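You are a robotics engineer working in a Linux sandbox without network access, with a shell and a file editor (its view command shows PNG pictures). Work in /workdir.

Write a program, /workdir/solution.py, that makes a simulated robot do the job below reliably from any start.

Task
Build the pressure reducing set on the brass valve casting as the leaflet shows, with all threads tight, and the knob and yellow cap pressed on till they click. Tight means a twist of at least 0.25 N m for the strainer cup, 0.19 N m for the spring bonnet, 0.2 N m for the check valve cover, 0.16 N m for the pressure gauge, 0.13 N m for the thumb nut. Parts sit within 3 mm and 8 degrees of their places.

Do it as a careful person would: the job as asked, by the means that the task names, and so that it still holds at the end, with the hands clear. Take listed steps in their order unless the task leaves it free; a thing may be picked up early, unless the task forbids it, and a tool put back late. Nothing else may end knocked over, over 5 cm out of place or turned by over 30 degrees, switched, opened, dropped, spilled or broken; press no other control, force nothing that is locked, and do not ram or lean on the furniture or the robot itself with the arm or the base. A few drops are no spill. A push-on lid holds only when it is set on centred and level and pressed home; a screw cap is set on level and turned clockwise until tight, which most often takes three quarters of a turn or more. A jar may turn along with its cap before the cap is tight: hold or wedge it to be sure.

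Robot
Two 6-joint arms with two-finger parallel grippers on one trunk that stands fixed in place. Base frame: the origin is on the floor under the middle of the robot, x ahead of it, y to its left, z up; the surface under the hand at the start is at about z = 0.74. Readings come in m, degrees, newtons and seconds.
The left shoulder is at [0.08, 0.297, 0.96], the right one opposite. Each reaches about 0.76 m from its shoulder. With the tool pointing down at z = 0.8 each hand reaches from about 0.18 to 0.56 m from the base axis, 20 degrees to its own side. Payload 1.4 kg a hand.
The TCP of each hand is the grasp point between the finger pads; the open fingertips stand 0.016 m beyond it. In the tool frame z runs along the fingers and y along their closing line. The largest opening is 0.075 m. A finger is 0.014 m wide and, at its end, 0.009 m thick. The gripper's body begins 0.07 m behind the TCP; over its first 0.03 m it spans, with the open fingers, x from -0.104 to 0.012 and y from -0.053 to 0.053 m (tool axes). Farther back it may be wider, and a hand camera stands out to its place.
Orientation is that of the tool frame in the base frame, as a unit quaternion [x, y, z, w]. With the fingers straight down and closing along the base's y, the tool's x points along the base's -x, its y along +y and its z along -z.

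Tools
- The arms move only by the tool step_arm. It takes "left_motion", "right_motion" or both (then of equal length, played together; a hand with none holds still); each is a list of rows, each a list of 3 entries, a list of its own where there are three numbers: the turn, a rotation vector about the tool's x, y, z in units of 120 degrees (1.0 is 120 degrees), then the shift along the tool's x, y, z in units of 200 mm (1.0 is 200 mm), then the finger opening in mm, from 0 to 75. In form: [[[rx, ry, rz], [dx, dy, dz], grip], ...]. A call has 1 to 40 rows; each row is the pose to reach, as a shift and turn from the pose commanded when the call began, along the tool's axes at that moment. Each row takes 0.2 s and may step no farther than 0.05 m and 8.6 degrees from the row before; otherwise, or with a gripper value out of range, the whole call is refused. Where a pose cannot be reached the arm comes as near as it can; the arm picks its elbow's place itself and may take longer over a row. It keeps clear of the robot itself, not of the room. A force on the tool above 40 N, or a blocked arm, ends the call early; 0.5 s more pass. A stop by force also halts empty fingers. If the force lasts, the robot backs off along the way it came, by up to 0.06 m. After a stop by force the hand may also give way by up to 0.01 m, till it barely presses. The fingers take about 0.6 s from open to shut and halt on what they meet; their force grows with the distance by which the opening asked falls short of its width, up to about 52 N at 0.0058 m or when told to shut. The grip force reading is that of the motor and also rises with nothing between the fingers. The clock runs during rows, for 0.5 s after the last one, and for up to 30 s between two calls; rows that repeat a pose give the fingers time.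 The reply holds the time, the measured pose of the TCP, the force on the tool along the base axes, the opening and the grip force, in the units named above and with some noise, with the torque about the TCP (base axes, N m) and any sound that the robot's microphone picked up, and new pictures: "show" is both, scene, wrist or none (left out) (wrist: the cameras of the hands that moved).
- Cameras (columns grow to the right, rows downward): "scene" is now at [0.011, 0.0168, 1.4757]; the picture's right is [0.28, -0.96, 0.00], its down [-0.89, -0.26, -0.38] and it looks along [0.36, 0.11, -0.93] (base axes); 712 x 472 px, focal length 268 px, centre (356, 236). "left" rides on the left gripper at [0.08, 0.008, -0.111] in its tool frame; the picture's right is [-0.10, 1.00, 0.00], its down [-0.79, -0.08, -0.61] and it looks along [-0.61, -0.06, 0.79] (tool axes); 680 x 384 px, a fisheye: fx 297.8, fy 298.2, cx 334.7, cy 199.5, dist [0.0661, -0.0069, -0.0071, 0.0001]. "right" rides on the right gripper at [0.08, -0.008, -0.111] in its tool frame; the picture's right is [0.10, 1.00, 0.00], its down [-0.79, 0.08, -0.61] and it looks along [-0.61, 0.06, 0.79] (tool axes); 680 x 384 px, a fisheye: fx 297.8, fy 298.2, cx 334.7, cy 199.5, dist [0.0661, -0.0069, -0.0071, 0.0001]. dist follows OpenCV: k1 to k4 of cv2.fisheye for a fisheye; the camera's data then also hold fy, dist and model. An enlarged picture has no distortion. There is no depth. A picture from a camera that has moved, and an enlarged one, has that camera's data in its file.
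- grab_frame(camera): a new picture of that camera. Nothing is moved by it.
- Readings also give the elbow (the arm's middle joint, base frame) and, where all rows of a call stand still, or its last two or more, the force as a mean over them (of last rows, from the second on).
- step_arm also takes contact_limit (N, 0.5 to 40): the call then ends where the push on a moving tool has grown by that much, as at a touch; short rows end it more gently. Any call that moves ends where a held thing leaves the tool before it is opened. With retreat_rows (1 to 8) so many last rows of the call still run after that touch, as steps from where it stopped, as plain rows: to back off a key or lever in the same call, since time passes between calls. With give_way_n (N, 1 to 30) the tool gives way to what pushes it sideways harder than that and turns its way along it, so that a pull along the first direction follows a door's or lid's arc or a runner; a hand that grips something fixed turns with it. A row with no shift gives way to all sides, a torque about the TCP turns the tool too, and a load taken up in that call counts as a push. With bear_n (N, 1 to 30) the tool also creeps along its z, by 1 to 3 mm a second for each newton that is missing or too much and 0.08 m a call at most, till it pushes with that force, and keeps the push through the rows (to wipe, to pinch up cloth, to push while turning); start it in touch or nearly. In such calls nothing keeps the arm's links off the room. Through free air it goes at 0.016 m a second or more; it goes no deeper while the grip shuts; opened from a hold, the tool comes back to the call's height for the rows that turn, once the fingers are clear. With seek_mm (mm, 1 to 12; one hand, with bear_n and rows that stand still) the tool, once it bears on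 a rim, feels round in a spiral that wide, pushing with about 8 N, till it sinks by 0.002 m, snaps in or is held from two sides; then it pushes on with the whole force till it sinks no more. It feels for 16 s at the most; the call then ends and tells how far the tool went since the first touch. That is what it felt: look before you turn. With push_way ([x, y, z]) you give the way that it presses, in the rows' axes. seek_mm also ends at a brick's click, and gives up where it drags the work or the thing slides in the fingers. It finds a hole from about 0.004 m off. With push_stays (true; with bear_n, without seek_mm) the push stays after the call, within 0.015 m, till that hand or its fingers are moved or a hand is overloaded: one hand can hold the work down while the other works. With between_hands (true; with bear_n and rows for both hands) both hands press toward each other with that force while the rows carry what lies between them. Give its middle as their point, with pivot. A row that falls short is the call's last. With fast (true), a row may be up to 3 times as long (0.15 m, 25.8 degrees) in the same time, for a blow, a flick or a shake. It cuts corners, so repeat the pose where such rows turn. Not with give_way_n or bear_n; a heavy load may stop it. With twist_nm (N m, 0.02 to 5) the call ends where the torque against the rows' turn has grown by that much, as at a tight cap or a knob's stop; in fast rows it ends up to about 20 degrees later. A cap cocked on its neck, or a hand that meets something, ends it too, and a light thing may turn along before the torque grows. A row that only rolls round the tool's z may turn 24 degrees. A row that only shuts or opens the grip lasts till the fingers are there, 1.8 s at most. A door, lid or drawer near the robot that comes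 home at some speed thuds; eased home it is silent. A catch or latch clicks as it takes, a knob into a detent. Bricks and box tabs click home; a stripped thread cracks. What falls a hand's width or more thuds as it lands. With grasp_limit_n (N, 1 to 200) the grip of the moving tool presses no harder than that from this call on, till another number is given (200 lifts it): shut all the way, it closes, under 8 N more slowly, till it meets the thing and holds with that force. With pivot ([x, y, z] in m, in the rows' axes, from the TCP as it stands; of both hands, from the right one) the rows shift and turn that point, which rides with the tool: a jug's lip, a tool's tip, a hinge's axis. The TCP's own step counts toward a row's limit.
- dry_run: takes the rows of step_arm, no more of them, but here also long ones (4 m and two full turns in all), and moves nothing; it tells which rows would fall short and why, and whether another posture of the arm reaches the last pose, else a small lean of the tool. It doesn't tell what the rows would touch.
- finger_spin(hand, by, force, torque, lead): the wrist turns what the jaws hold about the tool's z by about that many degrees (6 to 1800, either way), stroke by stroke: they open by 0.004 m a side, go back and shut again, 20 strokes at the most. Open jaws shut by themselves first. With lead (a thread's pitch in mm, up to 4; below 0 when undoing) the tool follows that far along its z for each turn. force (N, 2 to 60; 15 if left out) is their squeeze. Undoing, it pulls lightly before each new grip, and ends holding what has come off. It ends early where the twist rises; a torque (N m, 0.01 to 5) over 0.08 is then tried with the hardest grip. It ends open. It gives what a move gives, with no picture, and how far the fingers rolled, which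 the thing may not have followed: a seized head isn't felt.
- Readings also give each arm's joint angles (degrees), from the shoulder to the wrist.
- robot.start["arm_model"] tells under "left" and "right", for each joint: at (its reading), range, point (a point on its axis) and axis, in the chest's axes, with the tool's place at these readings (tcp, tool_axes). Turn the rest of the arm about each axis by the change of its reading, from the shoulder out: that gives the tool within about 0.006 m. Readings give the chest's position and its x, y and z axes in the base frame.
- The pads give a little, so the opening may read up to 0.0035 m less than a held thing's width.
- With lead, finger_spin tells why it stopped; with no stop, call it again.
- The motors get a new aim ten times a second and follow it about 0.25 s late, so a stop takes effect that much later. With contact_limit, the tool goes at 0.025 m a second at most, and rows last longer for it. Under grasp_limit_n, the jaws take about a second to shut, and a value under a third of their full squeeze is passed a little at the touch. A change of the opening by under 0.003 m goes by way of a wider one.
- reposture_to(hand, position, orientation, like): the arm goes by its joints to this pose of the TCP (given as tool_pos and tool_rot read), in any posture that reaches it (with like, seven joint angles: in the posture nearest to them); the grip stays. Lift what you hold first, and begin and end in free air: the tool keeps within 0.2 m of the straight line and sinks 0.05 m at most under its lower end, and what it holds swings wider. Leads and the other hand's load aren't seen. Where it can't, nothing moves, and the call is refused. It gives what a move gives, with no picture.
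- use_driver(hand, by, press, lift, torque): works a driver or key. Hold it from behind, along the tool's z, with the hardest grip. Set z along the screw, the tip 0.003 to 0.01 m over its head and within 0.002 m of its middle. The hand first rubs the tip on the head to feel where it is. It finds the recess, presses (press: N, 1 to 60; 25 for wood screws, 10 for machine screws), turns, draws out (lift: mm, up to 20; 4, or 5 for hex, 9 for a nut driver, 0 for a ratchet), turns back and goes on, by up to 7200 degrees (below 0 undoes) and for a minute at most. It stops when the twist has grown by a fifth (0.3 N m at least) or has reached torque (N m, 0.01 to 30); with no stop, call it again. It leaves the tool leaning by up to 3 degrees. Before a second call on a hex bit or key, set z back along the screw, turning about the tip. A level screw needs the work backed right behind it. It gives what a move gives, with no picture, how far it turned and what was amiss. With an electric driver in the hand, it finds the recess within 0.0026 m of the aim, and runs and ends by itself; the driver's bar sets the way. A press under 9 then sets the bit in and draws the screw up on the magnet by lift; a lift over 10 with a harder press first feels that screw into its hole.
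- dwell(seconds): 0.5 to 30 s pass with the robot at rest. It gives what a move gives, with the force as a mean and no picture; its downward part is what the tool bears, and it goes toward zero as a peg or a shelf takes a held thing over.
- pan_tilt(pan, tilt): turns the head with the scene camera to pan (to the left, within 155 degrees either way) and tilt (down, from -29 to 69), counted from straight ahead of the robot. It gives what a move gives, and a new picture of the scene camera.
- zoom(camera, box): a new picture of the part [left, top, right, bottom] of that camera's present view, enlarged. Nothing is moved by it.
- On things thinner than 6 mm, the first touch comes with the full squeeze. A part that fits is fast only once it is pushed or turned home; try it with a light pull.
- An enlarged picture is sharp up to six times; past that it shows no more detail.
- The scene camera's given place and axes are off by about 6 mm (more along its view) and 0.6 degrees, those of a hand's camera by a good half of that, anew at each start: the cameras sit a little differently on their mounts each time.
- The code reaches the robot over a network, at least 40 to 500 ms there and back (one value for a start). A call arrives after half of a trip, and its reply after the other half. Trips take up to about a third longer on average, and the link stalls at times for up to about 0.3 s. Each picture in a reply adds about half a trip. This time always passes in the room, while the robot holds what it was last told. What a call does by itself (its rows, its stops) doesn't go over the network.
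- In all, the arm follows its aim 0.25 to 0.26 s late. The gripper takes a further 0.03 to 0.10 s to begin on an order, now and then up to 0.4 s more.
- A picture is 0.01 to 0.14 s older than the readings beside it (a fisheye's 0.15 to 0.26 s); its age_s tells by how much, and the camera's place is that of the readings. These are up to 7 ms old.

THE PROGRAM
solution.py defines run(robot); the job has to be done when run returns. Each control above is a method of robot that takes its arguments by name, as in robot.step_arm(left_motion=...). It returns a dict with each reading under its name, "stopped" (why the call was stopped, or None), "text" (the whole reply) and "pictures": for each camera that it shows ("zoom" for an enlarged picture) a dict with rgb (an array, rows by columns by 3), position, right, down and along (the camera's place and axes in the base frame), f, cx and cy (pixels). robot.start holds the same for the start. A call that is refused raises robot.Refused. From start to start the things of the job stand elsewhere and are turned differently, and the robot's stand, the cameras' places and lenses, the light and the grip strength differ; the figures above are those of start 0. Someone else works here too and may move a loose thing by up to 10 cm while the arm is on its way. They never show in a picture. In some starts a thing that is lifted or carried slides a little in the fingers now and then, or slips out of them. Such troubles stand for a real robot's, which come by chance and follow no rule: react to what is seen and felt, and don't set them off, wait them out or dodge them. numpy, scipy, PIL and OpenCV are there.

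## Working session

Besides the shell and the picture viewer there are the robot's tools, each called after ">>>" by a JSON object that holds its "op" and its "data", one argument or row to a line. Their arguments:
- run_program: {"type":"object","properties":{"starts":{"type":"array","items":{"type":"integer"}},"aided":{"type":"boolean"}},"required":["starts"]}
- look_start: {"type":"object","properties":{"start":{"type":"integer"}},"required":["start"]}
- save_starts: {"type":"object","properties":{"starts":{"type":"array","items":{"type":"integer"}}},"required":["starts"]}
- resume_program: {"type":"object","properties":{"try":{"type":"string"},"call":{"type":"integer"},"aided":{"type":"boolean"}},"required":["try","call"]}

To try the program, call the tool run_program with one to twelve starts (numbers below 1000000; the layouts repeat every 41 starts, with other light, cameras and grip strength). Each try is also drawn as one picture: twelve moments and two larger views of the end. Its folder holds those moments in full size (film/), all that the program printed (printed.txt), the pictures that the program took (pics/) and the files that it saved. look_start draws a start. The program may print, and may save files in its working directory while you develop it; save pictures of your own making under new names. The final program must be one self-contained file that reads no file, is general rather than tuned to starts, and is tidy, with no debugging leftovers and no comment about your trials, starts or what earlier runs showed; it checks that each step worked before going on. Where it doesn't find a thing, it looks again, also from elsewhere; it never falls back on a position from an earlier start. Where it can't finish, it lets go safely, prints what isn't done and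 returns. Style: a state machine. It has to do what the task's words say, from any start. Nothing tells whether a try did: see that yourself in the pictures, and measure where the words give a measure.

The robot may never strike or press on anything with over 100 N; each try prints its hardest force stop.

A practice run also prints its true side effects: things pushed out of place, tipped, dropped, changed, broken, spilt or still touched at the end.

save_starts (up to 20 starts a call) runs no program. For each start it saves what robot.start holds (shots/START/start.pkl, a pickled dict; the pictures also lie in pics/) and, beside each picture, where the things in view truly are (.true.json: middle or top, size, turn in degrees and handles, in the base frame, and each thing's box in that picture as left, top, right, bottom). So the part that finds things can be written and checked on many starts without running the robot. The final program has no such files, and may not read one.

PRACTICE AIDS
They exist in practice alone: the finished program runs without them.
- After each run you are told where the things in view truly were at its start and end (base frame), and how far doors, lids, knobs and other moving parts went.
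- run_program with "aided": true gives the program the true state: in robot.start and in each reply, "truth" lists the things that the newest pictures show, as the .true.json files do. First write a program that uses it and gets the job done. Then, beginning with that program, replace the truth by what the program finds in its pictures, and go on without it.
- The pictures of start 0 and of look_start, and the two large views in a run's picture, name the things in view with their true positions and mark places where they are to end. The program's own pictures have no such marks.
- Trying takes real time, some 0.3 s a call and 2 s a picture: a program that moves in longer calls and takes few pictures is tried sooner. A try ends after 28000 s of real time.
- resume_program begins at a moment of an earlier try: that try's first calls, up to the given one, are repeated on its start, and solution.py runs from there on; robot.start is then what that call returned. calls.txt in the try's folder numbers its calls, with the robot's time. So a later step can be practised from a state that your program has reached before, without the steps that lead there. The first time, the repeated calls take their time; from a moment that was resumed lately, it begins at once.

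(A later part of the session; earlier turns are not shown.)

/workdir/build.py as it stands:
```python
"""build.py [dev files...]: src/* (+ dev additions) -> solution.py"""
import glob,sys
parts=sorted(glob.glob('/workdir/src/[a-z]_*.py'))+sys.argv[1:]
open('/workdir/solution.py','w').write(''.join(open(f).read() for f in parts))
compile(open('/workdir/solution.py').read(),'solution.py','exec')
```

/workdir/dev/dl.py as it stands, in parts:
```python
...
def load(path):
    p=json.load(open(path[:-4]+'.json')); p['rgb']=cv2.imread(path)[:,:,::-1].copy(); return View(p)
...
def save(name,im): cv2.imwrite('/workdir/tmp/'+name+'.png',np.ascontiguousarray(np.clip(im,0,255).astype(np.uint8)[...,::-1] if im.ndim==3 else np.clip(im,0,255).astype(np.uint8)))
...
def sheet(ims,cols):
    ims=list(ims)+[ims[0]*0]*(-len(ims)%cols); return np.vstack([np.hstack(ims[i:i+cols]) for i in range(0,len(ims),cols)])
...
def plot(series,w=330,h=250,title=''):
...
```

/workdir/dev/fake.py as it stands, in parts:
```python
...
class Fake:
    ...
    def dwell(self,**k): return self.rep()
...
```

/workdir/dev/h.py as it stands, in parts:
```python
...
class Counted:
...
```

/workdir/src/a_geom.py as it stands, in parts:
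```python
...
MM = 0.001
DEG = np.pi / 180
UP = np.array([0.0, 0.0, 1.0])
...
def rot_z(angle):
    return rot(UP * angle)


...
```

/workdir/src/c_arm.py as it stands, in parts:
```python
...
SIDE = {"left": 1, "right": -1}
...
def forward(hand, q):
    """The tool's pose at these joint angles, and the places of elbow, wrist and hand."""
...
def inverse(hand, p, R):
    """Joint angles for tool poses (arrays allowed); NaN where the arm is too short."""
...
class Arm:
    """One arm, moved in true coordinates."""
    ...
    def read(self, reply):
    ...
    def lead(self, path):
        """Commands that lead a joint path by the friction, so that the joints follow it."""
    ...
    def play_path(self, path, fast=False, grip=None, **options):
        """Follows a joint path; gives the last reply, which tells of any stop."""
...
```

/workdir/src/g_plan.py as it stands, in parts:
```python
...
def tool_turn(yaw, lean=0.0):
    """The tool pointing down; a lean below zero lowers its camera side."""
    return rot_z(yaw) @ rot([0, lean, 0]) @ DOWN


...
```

View /workdir/tmp/fric.png

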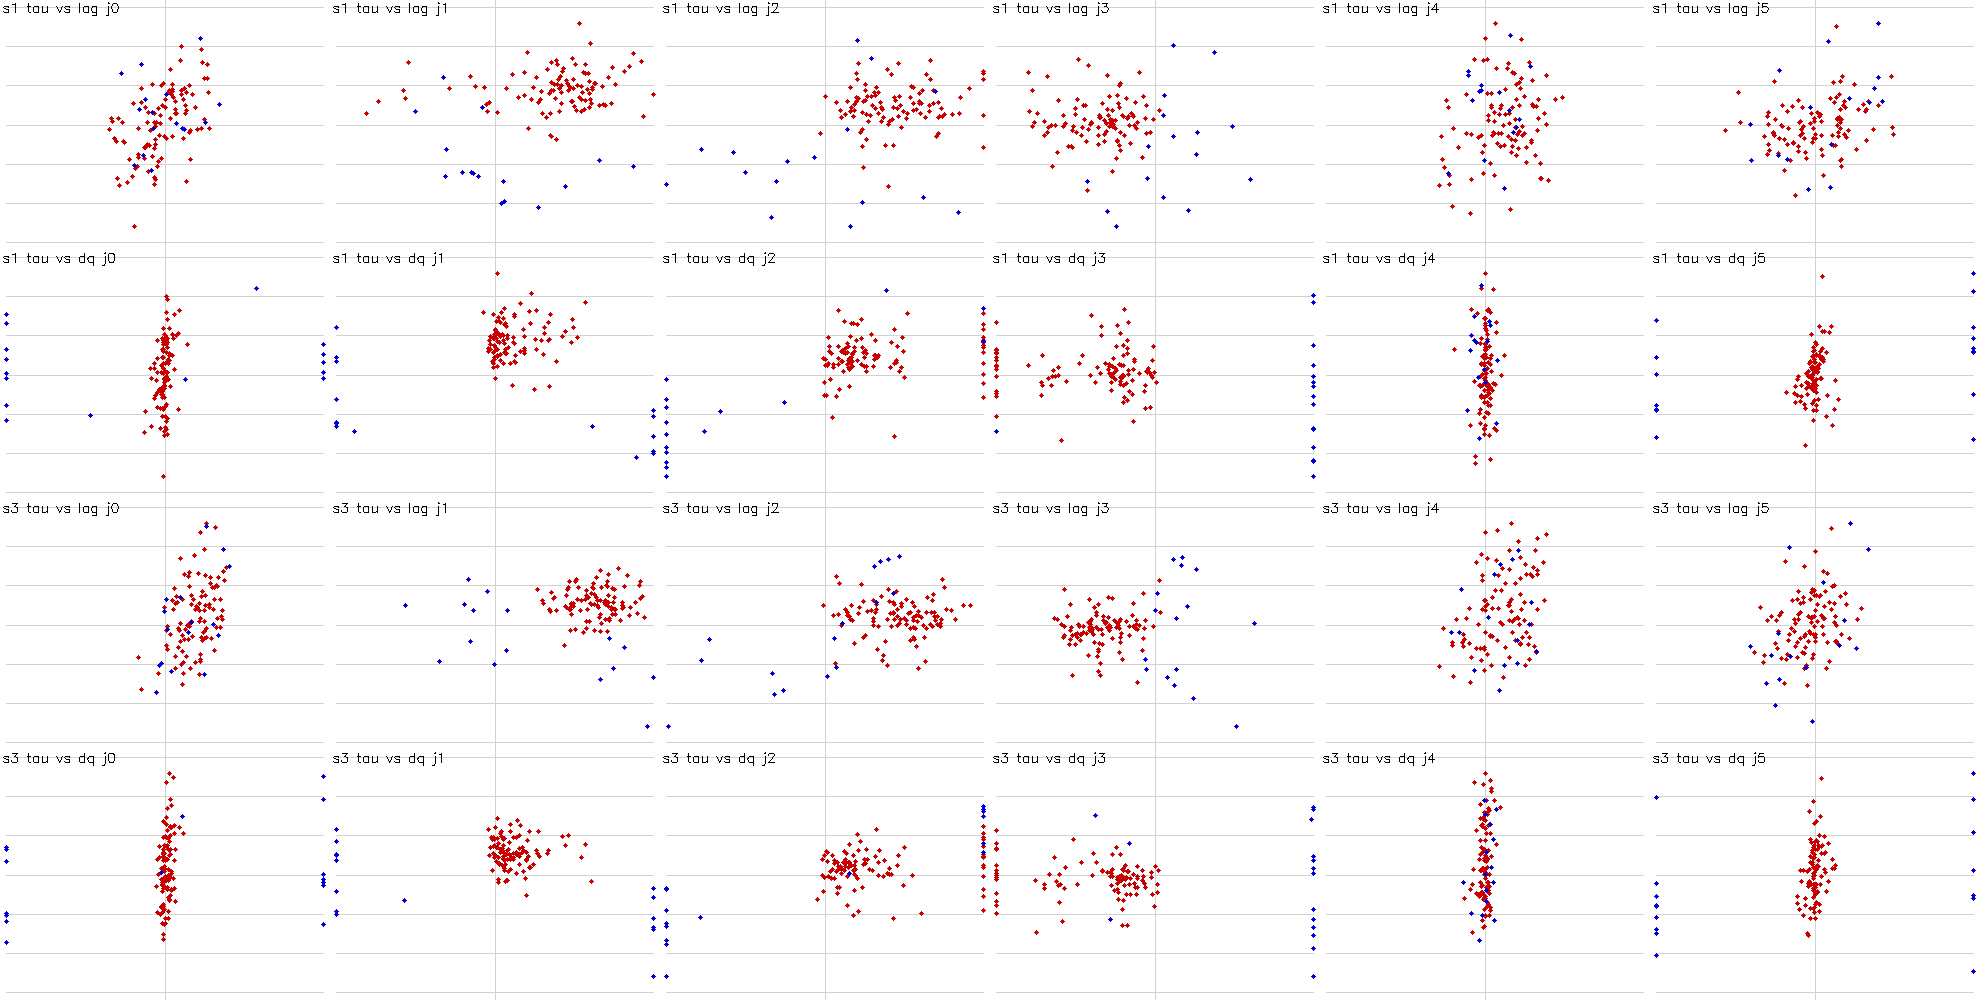

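```bash
cd /workdir; cat > dev/t15.py <<'EOF'
exec(open('/workdir/dev/dl.py').read())
ims=[]
for s in (1,3):
    L=pickle.load(open(f'/workdir/runs/018_start{s}/L.pkl','rb'))
    lag=np.array([r['rows'][-1]-r['q'] for r in L])/DEG; dq=np.array([r['q']-r['q0'] for r in L])/DEG; tags=np.array([r['tag'] for r in L]); t=np.array([r['t'] for r in L])
    k=np.flatnonzero(tags=='dwell'); print('dwell',dq[k].mean(0),dq[k].std(0))
    k=np.flatnonzero(np.isin(tags,['z10','z6','z3','z0']))
    print('lag mean',lag[k].mean(0),'sd',lag[k].std(0)); print('corr\n',np.corrcoef((lag[k]-lag[k-1]).T)[:4,:4]); print('auto',[round(np.corrcoef(lag[k,j],lag[k-1,j])[0,1],2) for j in range(6)],'dlag sd',(lag[k]-lag[k-1]).std(0))
    E=np.array([(forward('right',r['rows'][-1])[0]-forward('right',r['q'])[0])@rot_z(r['q'][0]) for r in L])*1000
    print('cart lag',E[k].mean(0),E[k].std(0),'d',(E[k]-E[k-1]).std(0),[round(np.corrcoef(E[k,j],E[k-1,j])[0,1],2) for j in range(3)])
    m=tags!='fast'
    ims+=[plot([(t[m],lag[m,j]) for j in (1,2,3)],900,300,'j1 j2 j3'),plot([(t[m],E[m,j]) for j in (0,1,2)],900,300,'r t z')]
save('fric',sheet(ims,2))
EOF
python3 dev/t15.py
```

```text
dwell [ 0.    0.05  0.12 -0.08  0.02  0.  ] [0.05 0.15 0.13 0.08 0.06 0.05]
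lag mean [-0.06  0.53  0.74 -0.61  0.21 -0.02] sd [0.24 0.58 0.41 0.32 0.29 0.29]
corr
 [[ 1.   -0.19 -0.13  0.05]
 [-0.19  1.   -0.24  0.28]
 [-0.13 -0.24  1.   -0.81]
 [ 0.05  0.28 -0.81  1.  ]]
auto [np.float64(0.87), np.float64(0.8), np.float64(0.8), np.float64(0.71), np.float64(0.91), np.float64(0.73)] dlag sd [0.13 0.37 0.3  0.26 0.12 0.25]
cart lag [-2.05  0.38 -5.78] [1.13 1.74 2.94] d [1.   0.71 2.14] [np.float64(0.74), np.float64(0.93), np.float64(0.74)]
dwell [ 0.03  0.08  0.09 -0.04  0.03 -0.01] [0.07 0.14 0.17 0.12 0.06 0.05]
lag mean [ 0.32  0.97  0.75 -0.56  0.16 -0.04] sd [0.17 0.25 0.34 0.27 0.25 0.2 ]
corr
 [[ 1.    0.06 -0.02 -0.06]
 [ 0.06  1.   -0.58  0.66]
 [-0.02 -0.58  1.   -0.81]
 [-0.06  0.66 -0.81  1.  ]]
auto [np.float64(0.89), np.float64(0.74), np.float64(0.72), np.float64(0.58), np.float64(0.82), np.float64(0.64)] dlag sd [0.08 0.18 0.26 0.25 0.15 0.18]
cart lag [-2.88  2.31 -8.49] [1.01 1.22 1.96] d [0.79 0.58 0.92] [np.float64(0.67), np.float64(0.91), np.float64(0.9)]
```

View /workdir/tmp/fric.png

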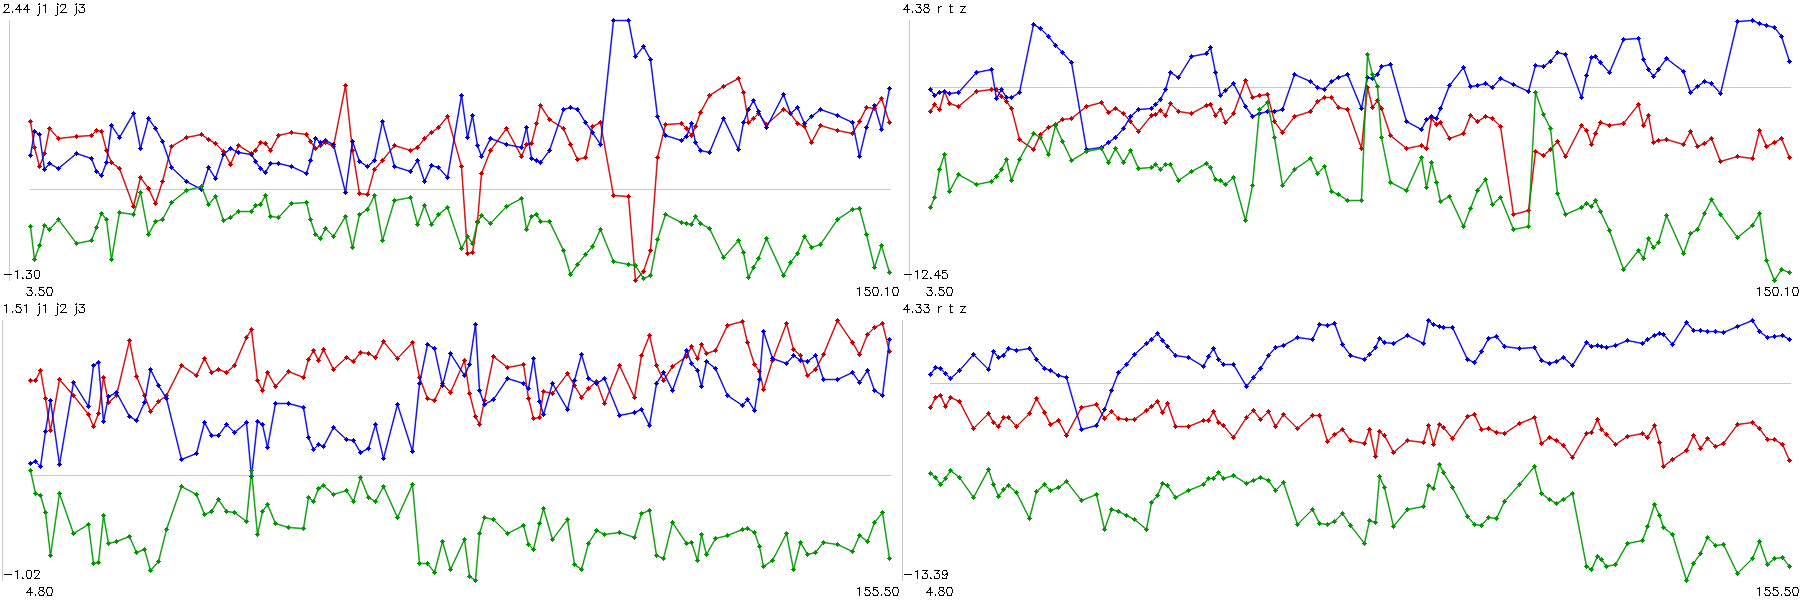

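```bash
cd /workdir; cat > dev/x_fric5.py <<'EOF'
from scipy.spatial.transform import Rotation as RR
def run(robot):
    robot=Counted(robot); L=[]; rng=np.random.default_rng(int(robot.start['left_tool_pos'][0]*1e4)); hand='right'
    Arm(robot,'left').play_path([inverse('left',np.array([0.2,0.55,1.0]),tool_turn(0))])
    arm=Arm(robot,hand); s=SIDE[hand]
    def absolute(tag,c,goal=None):
        q0=arm.q; p,R,_=forward(hand,c); r=robot.reposture_to(hand=hand,position=p.tolist(),orientation=RR.from_matrix(R).as_quat().tolist(),like=arm.reply['right_joint angles']); arm.read(r); arm.lag=c-arm.q
        L.append(dict(tag=tag,q0=q0,goal=goal,rows=[c],q=arm.q,t=robot.t))
    def go(tag,p,R): q=inverse(hand,p,R); absolute(tag,arm.lead([q])[-1],q)
    q0=inverse('right',np.array((0.40,-0.2,0.9)),tool_turn(0)); absolute('to',q0)
    for a in np.r_[np.arange(0,2.01,0.2),np.arange(1.8,-2.01,-0.2),np.arange(-1.8,0.01,0.2)]: absolute('tri',q0+a*DEG)
    for i in range(10):
        p=np.array([rng.uniform(.3,.47),s*rng.uniform(.1,.4),rng.uniform(0.87,0.9)]); R=tool_turn(rng.uniform(-1.2,1.2))
        go('fast',p+UP*.05,R); go('hover',p+UP*.016,R)
        for k in range(3 if i<4 else 0):
            q=arm.q; r=robot.dwell(seconds=0.7); arm.read(r); arm.lag=L[-1]['rows'][-1]-arm.q; L.append(dict(tag='dwell',rows=L[-1]['rows'],q0=q,q=arm.q,t=robot.t))
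        p=p+rng.normal(size=3)*[.001,.001,0]
        for z in (10,6,3,0): go(f'z{z}',p+UP*z*MM,R)
    pickle.dump(L,open('L.pkl','wb')); print(robot.n,robot.t)
EOF
python3 build.py dev/h.py dev/x_fric5.py
```

```text
(no output)
```

>>> {"op": "run_program", "data": {
  "starts": [1]
}}

```text
start 1: the program ran to its end; ended at 106 s after 115 calls; force stops 0; side effects: none; picture: runs/019_start1/film.png
truly, at the start (base frame, m): valve casting middle [0.465, -0.198, 0.773], turned 86.0 degrees; strainer mesh middle [0.552, 0.32, 0.794], turned -90.0 degrees; cup seal middle [0.414, 0.32, 0.766], turned -90.0 degrees; reducer cartridge middle [0.48, 0.389, 0.757], turned 51.0 degrees; diaphragm middle [0.414, 0.25, 0.771], turned -90.0 degrees; slip ring middle [0.372, 0.4, 0.745], turned -157.0 degrees; coil spring middle [0.339, 0.325, 0.774], turned -102.0 degrees; spring plate middle [0.363, 0.013, 0.763], turned -54.0 degrees; check valve middle [0.387, 0.182, 0.772], turned -28.0 degrees; fibre washer middle [0.414, 0.11, 0.766], turned -90.0 degrees; stop lever middle [0.35, 0.224, 0.766], turned -90.0 degrees; strainer cup middle [0.541, 0.098, 0.785], turned 9.0 degrees; spring bonnet middle [0.58, 0.261, 0.791], turned 46.0 degrees; setting knob middle [0.538, 0.394, 0.749], turned 76.0 degrees; check valve cover middle [0.352, -0.162, 0.753], turned 94.0 degrees; test point cap middle [0.3, 0.236, 0.748], turned 105.0 degrees
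truly, at the end (base frame, m): valve casting middle [0.465, -0.198, 0.773], turned 86.0 degrees; strainer mesh middle [0.552, 0.32, 0.794], turned -90.0 degrees; cup seal middle [0.414, 0.32, 0.766], turned -90.0 degrees; reducer cartridge middle [0.48, 0.389, 0.757], turned 51.0 degrees; diaphragm middle [0.414, 0.25, 0.771], turned -90.0 degrees; slip ring middle [0.372, 0.4, 0.745], turned -157.0 degrees; coil spring middle [0.339, 0.325, 0.774], turned -102.0 degrees; spring plate middle [0.363, 0.013, 0.763], turned -54.0 degrees; check valve middle [0.387, 0.182, 0.772], turned -28.0 degrees; fibre washer middle [0.414, 0.11, 0.766], turned -90.0 degrees; stop lever middle [0.35, 0.224, 0.766], turned -90.0 degrees; strainer cup middle [0.541, 0.098, 0.785], turned 9.0 degrees; spring bonnet middle [0.58, 0.261, 0.791], turned 46.0 degrees; setting knob middle [0.538, 0.394, 0.749], turned 76.0 degrees; check valve cover middle [0.352, -0.162, 0.753], turned 94.0 degrees; test point cap middle [0.3, 0.236, 0.748], turned 105.0 degrees
115 105.6
```

```bash
cd /workdir; cat > dev/t16.py <<'EOF'
exec(open('/workdir/dev/dl.py').read())
ims=[]
L=pickle.load(open(f'/workdir/runs/019_start1/L.pkl','rb'))
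lag=np.array([r['rows'][-1]-r['q'] for r in L])/DEG; dq=np.array([r['q']-r['q0'] for r in L])/DEG; tags=np.array([r['tag'] for r in L]); t=np.array([r['t'] for r in L])
k=np.flatnonzero(tags=='dwell'); print('dwell\n',dq[k]); 
for g in ('fast','hover','z10','z6','z3','z0'):
    E=[((forward('right',r['q'])[0]-forward('right',r['goal'])[0])*1000)@rot_z(r['q'][0]) for r in L if r['tag']==g]; k=np.flatnonzero(tags==g); print(g,np.mean(E,0),np.std(E,0),'lag',lag[k].mean(0),lag[k].std(0),(t[k]-t[k-1]).mean())
A=[r for r in L if r['tag']=='tri']; C=np.array([a['rows'][0] for a in A])/DEG; Q=np.array([a['q'] for a in A])/DEG; q0=C[0]
for j in range(6): ims.append(plot([(C[:,j]-q0[j],Q[:,j]-q0[j])],300,300,title=f'j{j}'))
E=np.array([(forward('right',r['rows'][-1])[0]-forward('right',r['q'])[0])@rot_z(r['q'][0]) for r in L])*1000; m=~np.isin(tags,['fast','tri','to'])
save('fric',np.vstack([np.hstack(ims),np.hstack([plot([(t[m],lag[m,j]) for j in (1,2,3)],900,300,'j1 j2 j3'),plot([(t[m],E[m,j]) for j in (0,1,2)],900,300,'r t z')])]))
EOF
python3 dev/t16.py
```

```text
dwell
 [[-0.09  0.13  0.1  -0.12 -0.01 -0.09]
 [ 0.02  0.22 -0.02  0.04 -0.01  0.02]
 [ 0.01 -0.01  0.04 -0.03 -0.    0.01]
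 [-0.01 -0.02  0.05 -0.03  0.   -0.01]
 [ 0.02 -0.01  0.04 -0.03 -0.    0.02]
 [ 0.   -0.01  0.04 -0.03 -0.    0.  ]
 [-0.   -0.02  0.05 -0.03  0.   -0.  ]
 [ 0.01 -0.02  0.05 -0.03 -0.    0.01]
 [ 0.    0.    0.02 -0.02  0.    0.  ]
 [ 0.01  0.2  -0.06  0.08 -0.02  0.01]
 [ 0.01 -0.01  0.04 -0.03  0.    0.01]
 [ 0.    0.    0.    0.    0.    0.  ]]
fast [ 0.1  -0.13  0.01] [0.96 0.65 1.06] lag [-0.03 -0.13 -0.32  0.43  0.03 -0.03] [0.27 0.65 0.53 0.23 0.17 0.41] 1.1299999999999983
hover [ 0.4  -0.04 -0.28] [0.33 0.91 0.72] lag [-0.02  0.81  0.4  -0.21  0.06 -0.06] [0.15 0.2  0.18 0.14 0.3  0.28] 0.9000000000000028
z10 [-0.37  0.04 -0.92] [0.55 0.59 0.97] lag [-0.03  0.48  0.47 -0.43  0.07 -0.03] [0.17 0.16 0.23 0.22 0.22 0.2 ] 0.8399999999999977
z6 [-0.14  0.1   0.08] [0.34 0.37 1.05] lag [-0.01  0.31  0.54 -0.48  0.01 -0.04] [0.16 0.28 0.18 0.25 0.21 0.13] 0.8199999999999982
z3 [-0.12 -0.02  0.19] [0.45 0.3  0.68] lag [ 0.01  0.32  0.5  -0.42 -0.02 -0.03] [0.17 0.28 0.21 0.19 0.18 0.17] 0.8500000000000035
z0 [-0.25 -0.06 -0.24] [0.64 0.24 1.05] lag [ 0.01  0.46  0.27 -0.22 -0.02  0.03] [0.15 0.25 0.14 0.13 0.15 0.18] 0.829999999999999
```

View /workdir/tmp/fric.png

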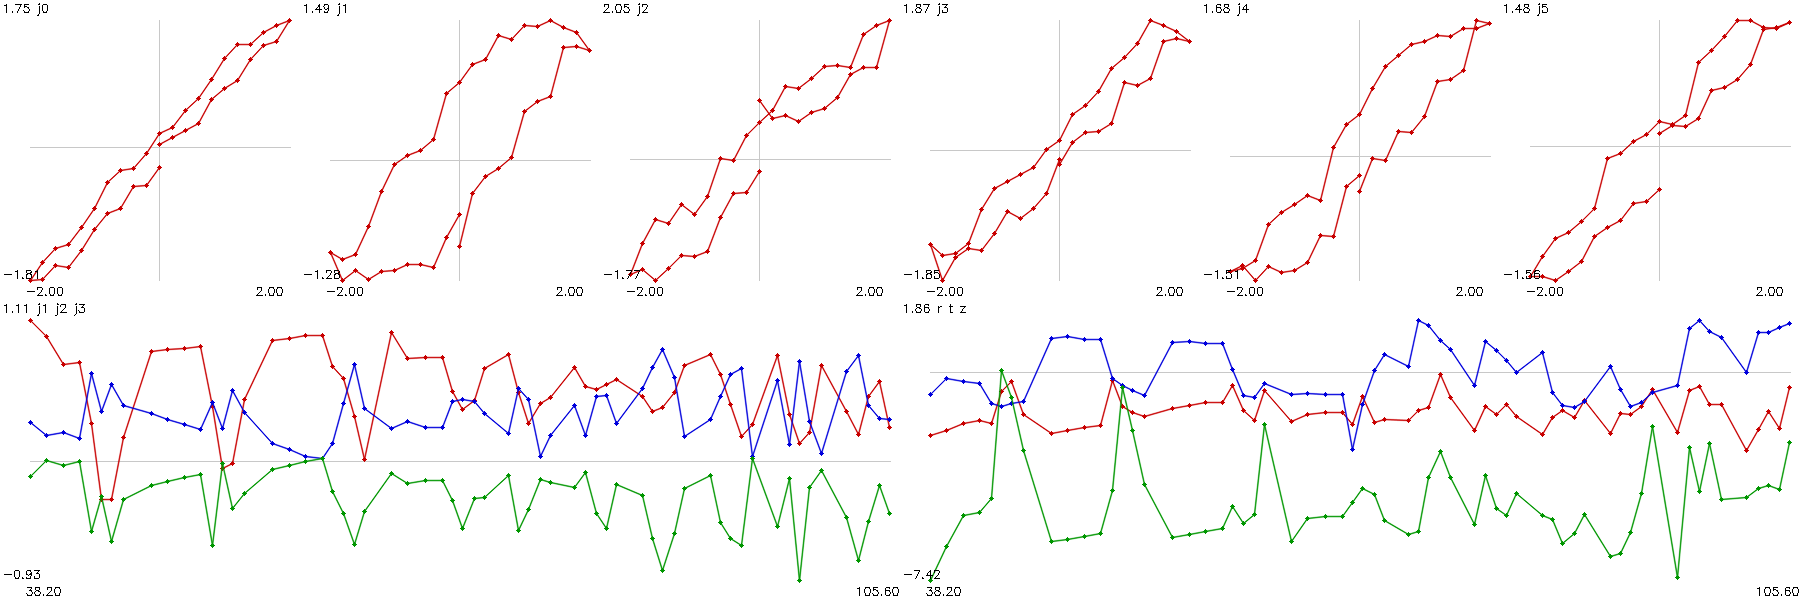

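```bash
cd /workdir && ls -la && ls src dev runs && wc -l src/*.py dev/*.py
```

```text
total 128
drwxr-xr-x  9 agent agent  4096 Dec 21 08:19 .
drwxr-xr-x 22 root  root   4096 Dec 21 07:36 ..
-rw-r--r--  1 agent agent   295 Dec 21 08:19 build.py
drwxr-xr-x  2 agent agent  4096 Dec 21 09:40 dev
-rw-r--r--  1 agent agent   680 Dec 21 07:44 mont.py
drwxr-xr-x  2 agent agent  4096 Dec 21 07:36 pics
drwxr-xr-x 43 agent agent  4096 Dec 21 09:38 runs
drwxr-xr-x 22 agent agent  4096 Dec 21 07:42 shots
-rw-r--r--  1 agent agent 79488 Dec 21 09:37 solution.py
drwxr-xr-x  2 agent agent  4096 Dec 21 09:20 src
drwxr-xr-x  3 agent agent  4096 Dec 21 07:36 start0
drwxr-xr-x  3 agent agent  4096 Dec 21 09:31 tmp
dev:
base0.py
cal0.pkl
cal1.pkl
cal10.pkl
cal11.pkl
cal12.pkl
cal13.pkl
cal14.pkl
cal15.pkl
cal16.pkl
cal17.pkl
cal18.pkl
cal19.pkl
cal2.pkl
cal3.pkl
cal4.pkl
cal5.pkl
cal6.pkl
cal7.pkl
cal8.pkl
cal9.pkl
dl.py
fake.py
h.py
m1.py
m2.py
m3.py
m4.py
m5.py
m6.py
t1.py
t10.py
t11.py
t12.py
t13.py
t14.py
t15.py
t16.py
t2.py
t3.py
t4.py
t5.py
t6.py
t7.py
t8.py
t9.py
vis0.py
x_asm.py
x_close.py
x_dry.py
x_fric.py
x_fric2.py
x_fric3.py
x_fric4.py
x_fric5.py
x_r.py
x_touch.py

runs:
002_start1
003_start1
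004_start0
004_start13
005_start1
006_start2
006_start3
006_start4
006_start5
006_start6
006_start7
006_start8
006_start9
007_start0
007_start10
007_start11
007_start12
007_start13
007_start14
007_start15
007_start16
007_start17
007_start18
007_start19
008_start1
009_start1
009_start2
010_start1
010_start2
011_start1
011_start3
012_start1
013_start1
013_start4
014_start1
015_start1
016_start1
017_start1
018_start1
018_start3
019_start1

src:
a_geom.py
b_bench.py
c_arm.py
d_shapes.py
e_kit.py
f_hand.py
g_plan.py
h_rig.py
j_scene.py
k_hands.py
   252 src/a_geom.py
   197 src/b_bench.py
   289 src/c_arm.py
   250 src/d_shapes.py
   117 src/e_kit.py
    43 src/f_hand.py
   214 src/g_plan.py
    75 src/h_rig.py
    65 src/j_scene.py
   170 src/k_hands.py
    40 dev/base0.py
    32 dev/dl.py
    34 dev/fake.py
    38 dev/h.py
    21 dev/m1.py
     8 dev/m2.py
    12 dev/m3.py
    12 dev/m4.py
    48 dev/m5.py
    10 dev/m6.py
     9 dev/t1.py
    35 dev/t10.py
    12 dev/t11.py
    15 dev/t12.py
     8 dev/t13.py
    21 dev/t14.py
    13 dev/t15.py
    11 dev/t16.py
    17 dev/t2.py
    20 dev/t3.py
    41 dev/t4.py
    28 dev/t5.py
    12 dev/t6.py
    10 dev/t7.py
    35 dev/t8.py
    15 dev/t9.py
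    99 dev/vis0.py
    87 dev/x_asm.py
    47 dev/x_close.py
    20 dev/x_dry.py
    21 dev/x_fric.py
    19 dev/x_fric2.py
    13 dev/x_fric3.py
    17 dev/x_fric4.py
    19 dev/x_fric5.py
    16 dev/x_r.py
    25 dev/x_touch.py
  2612 total
```

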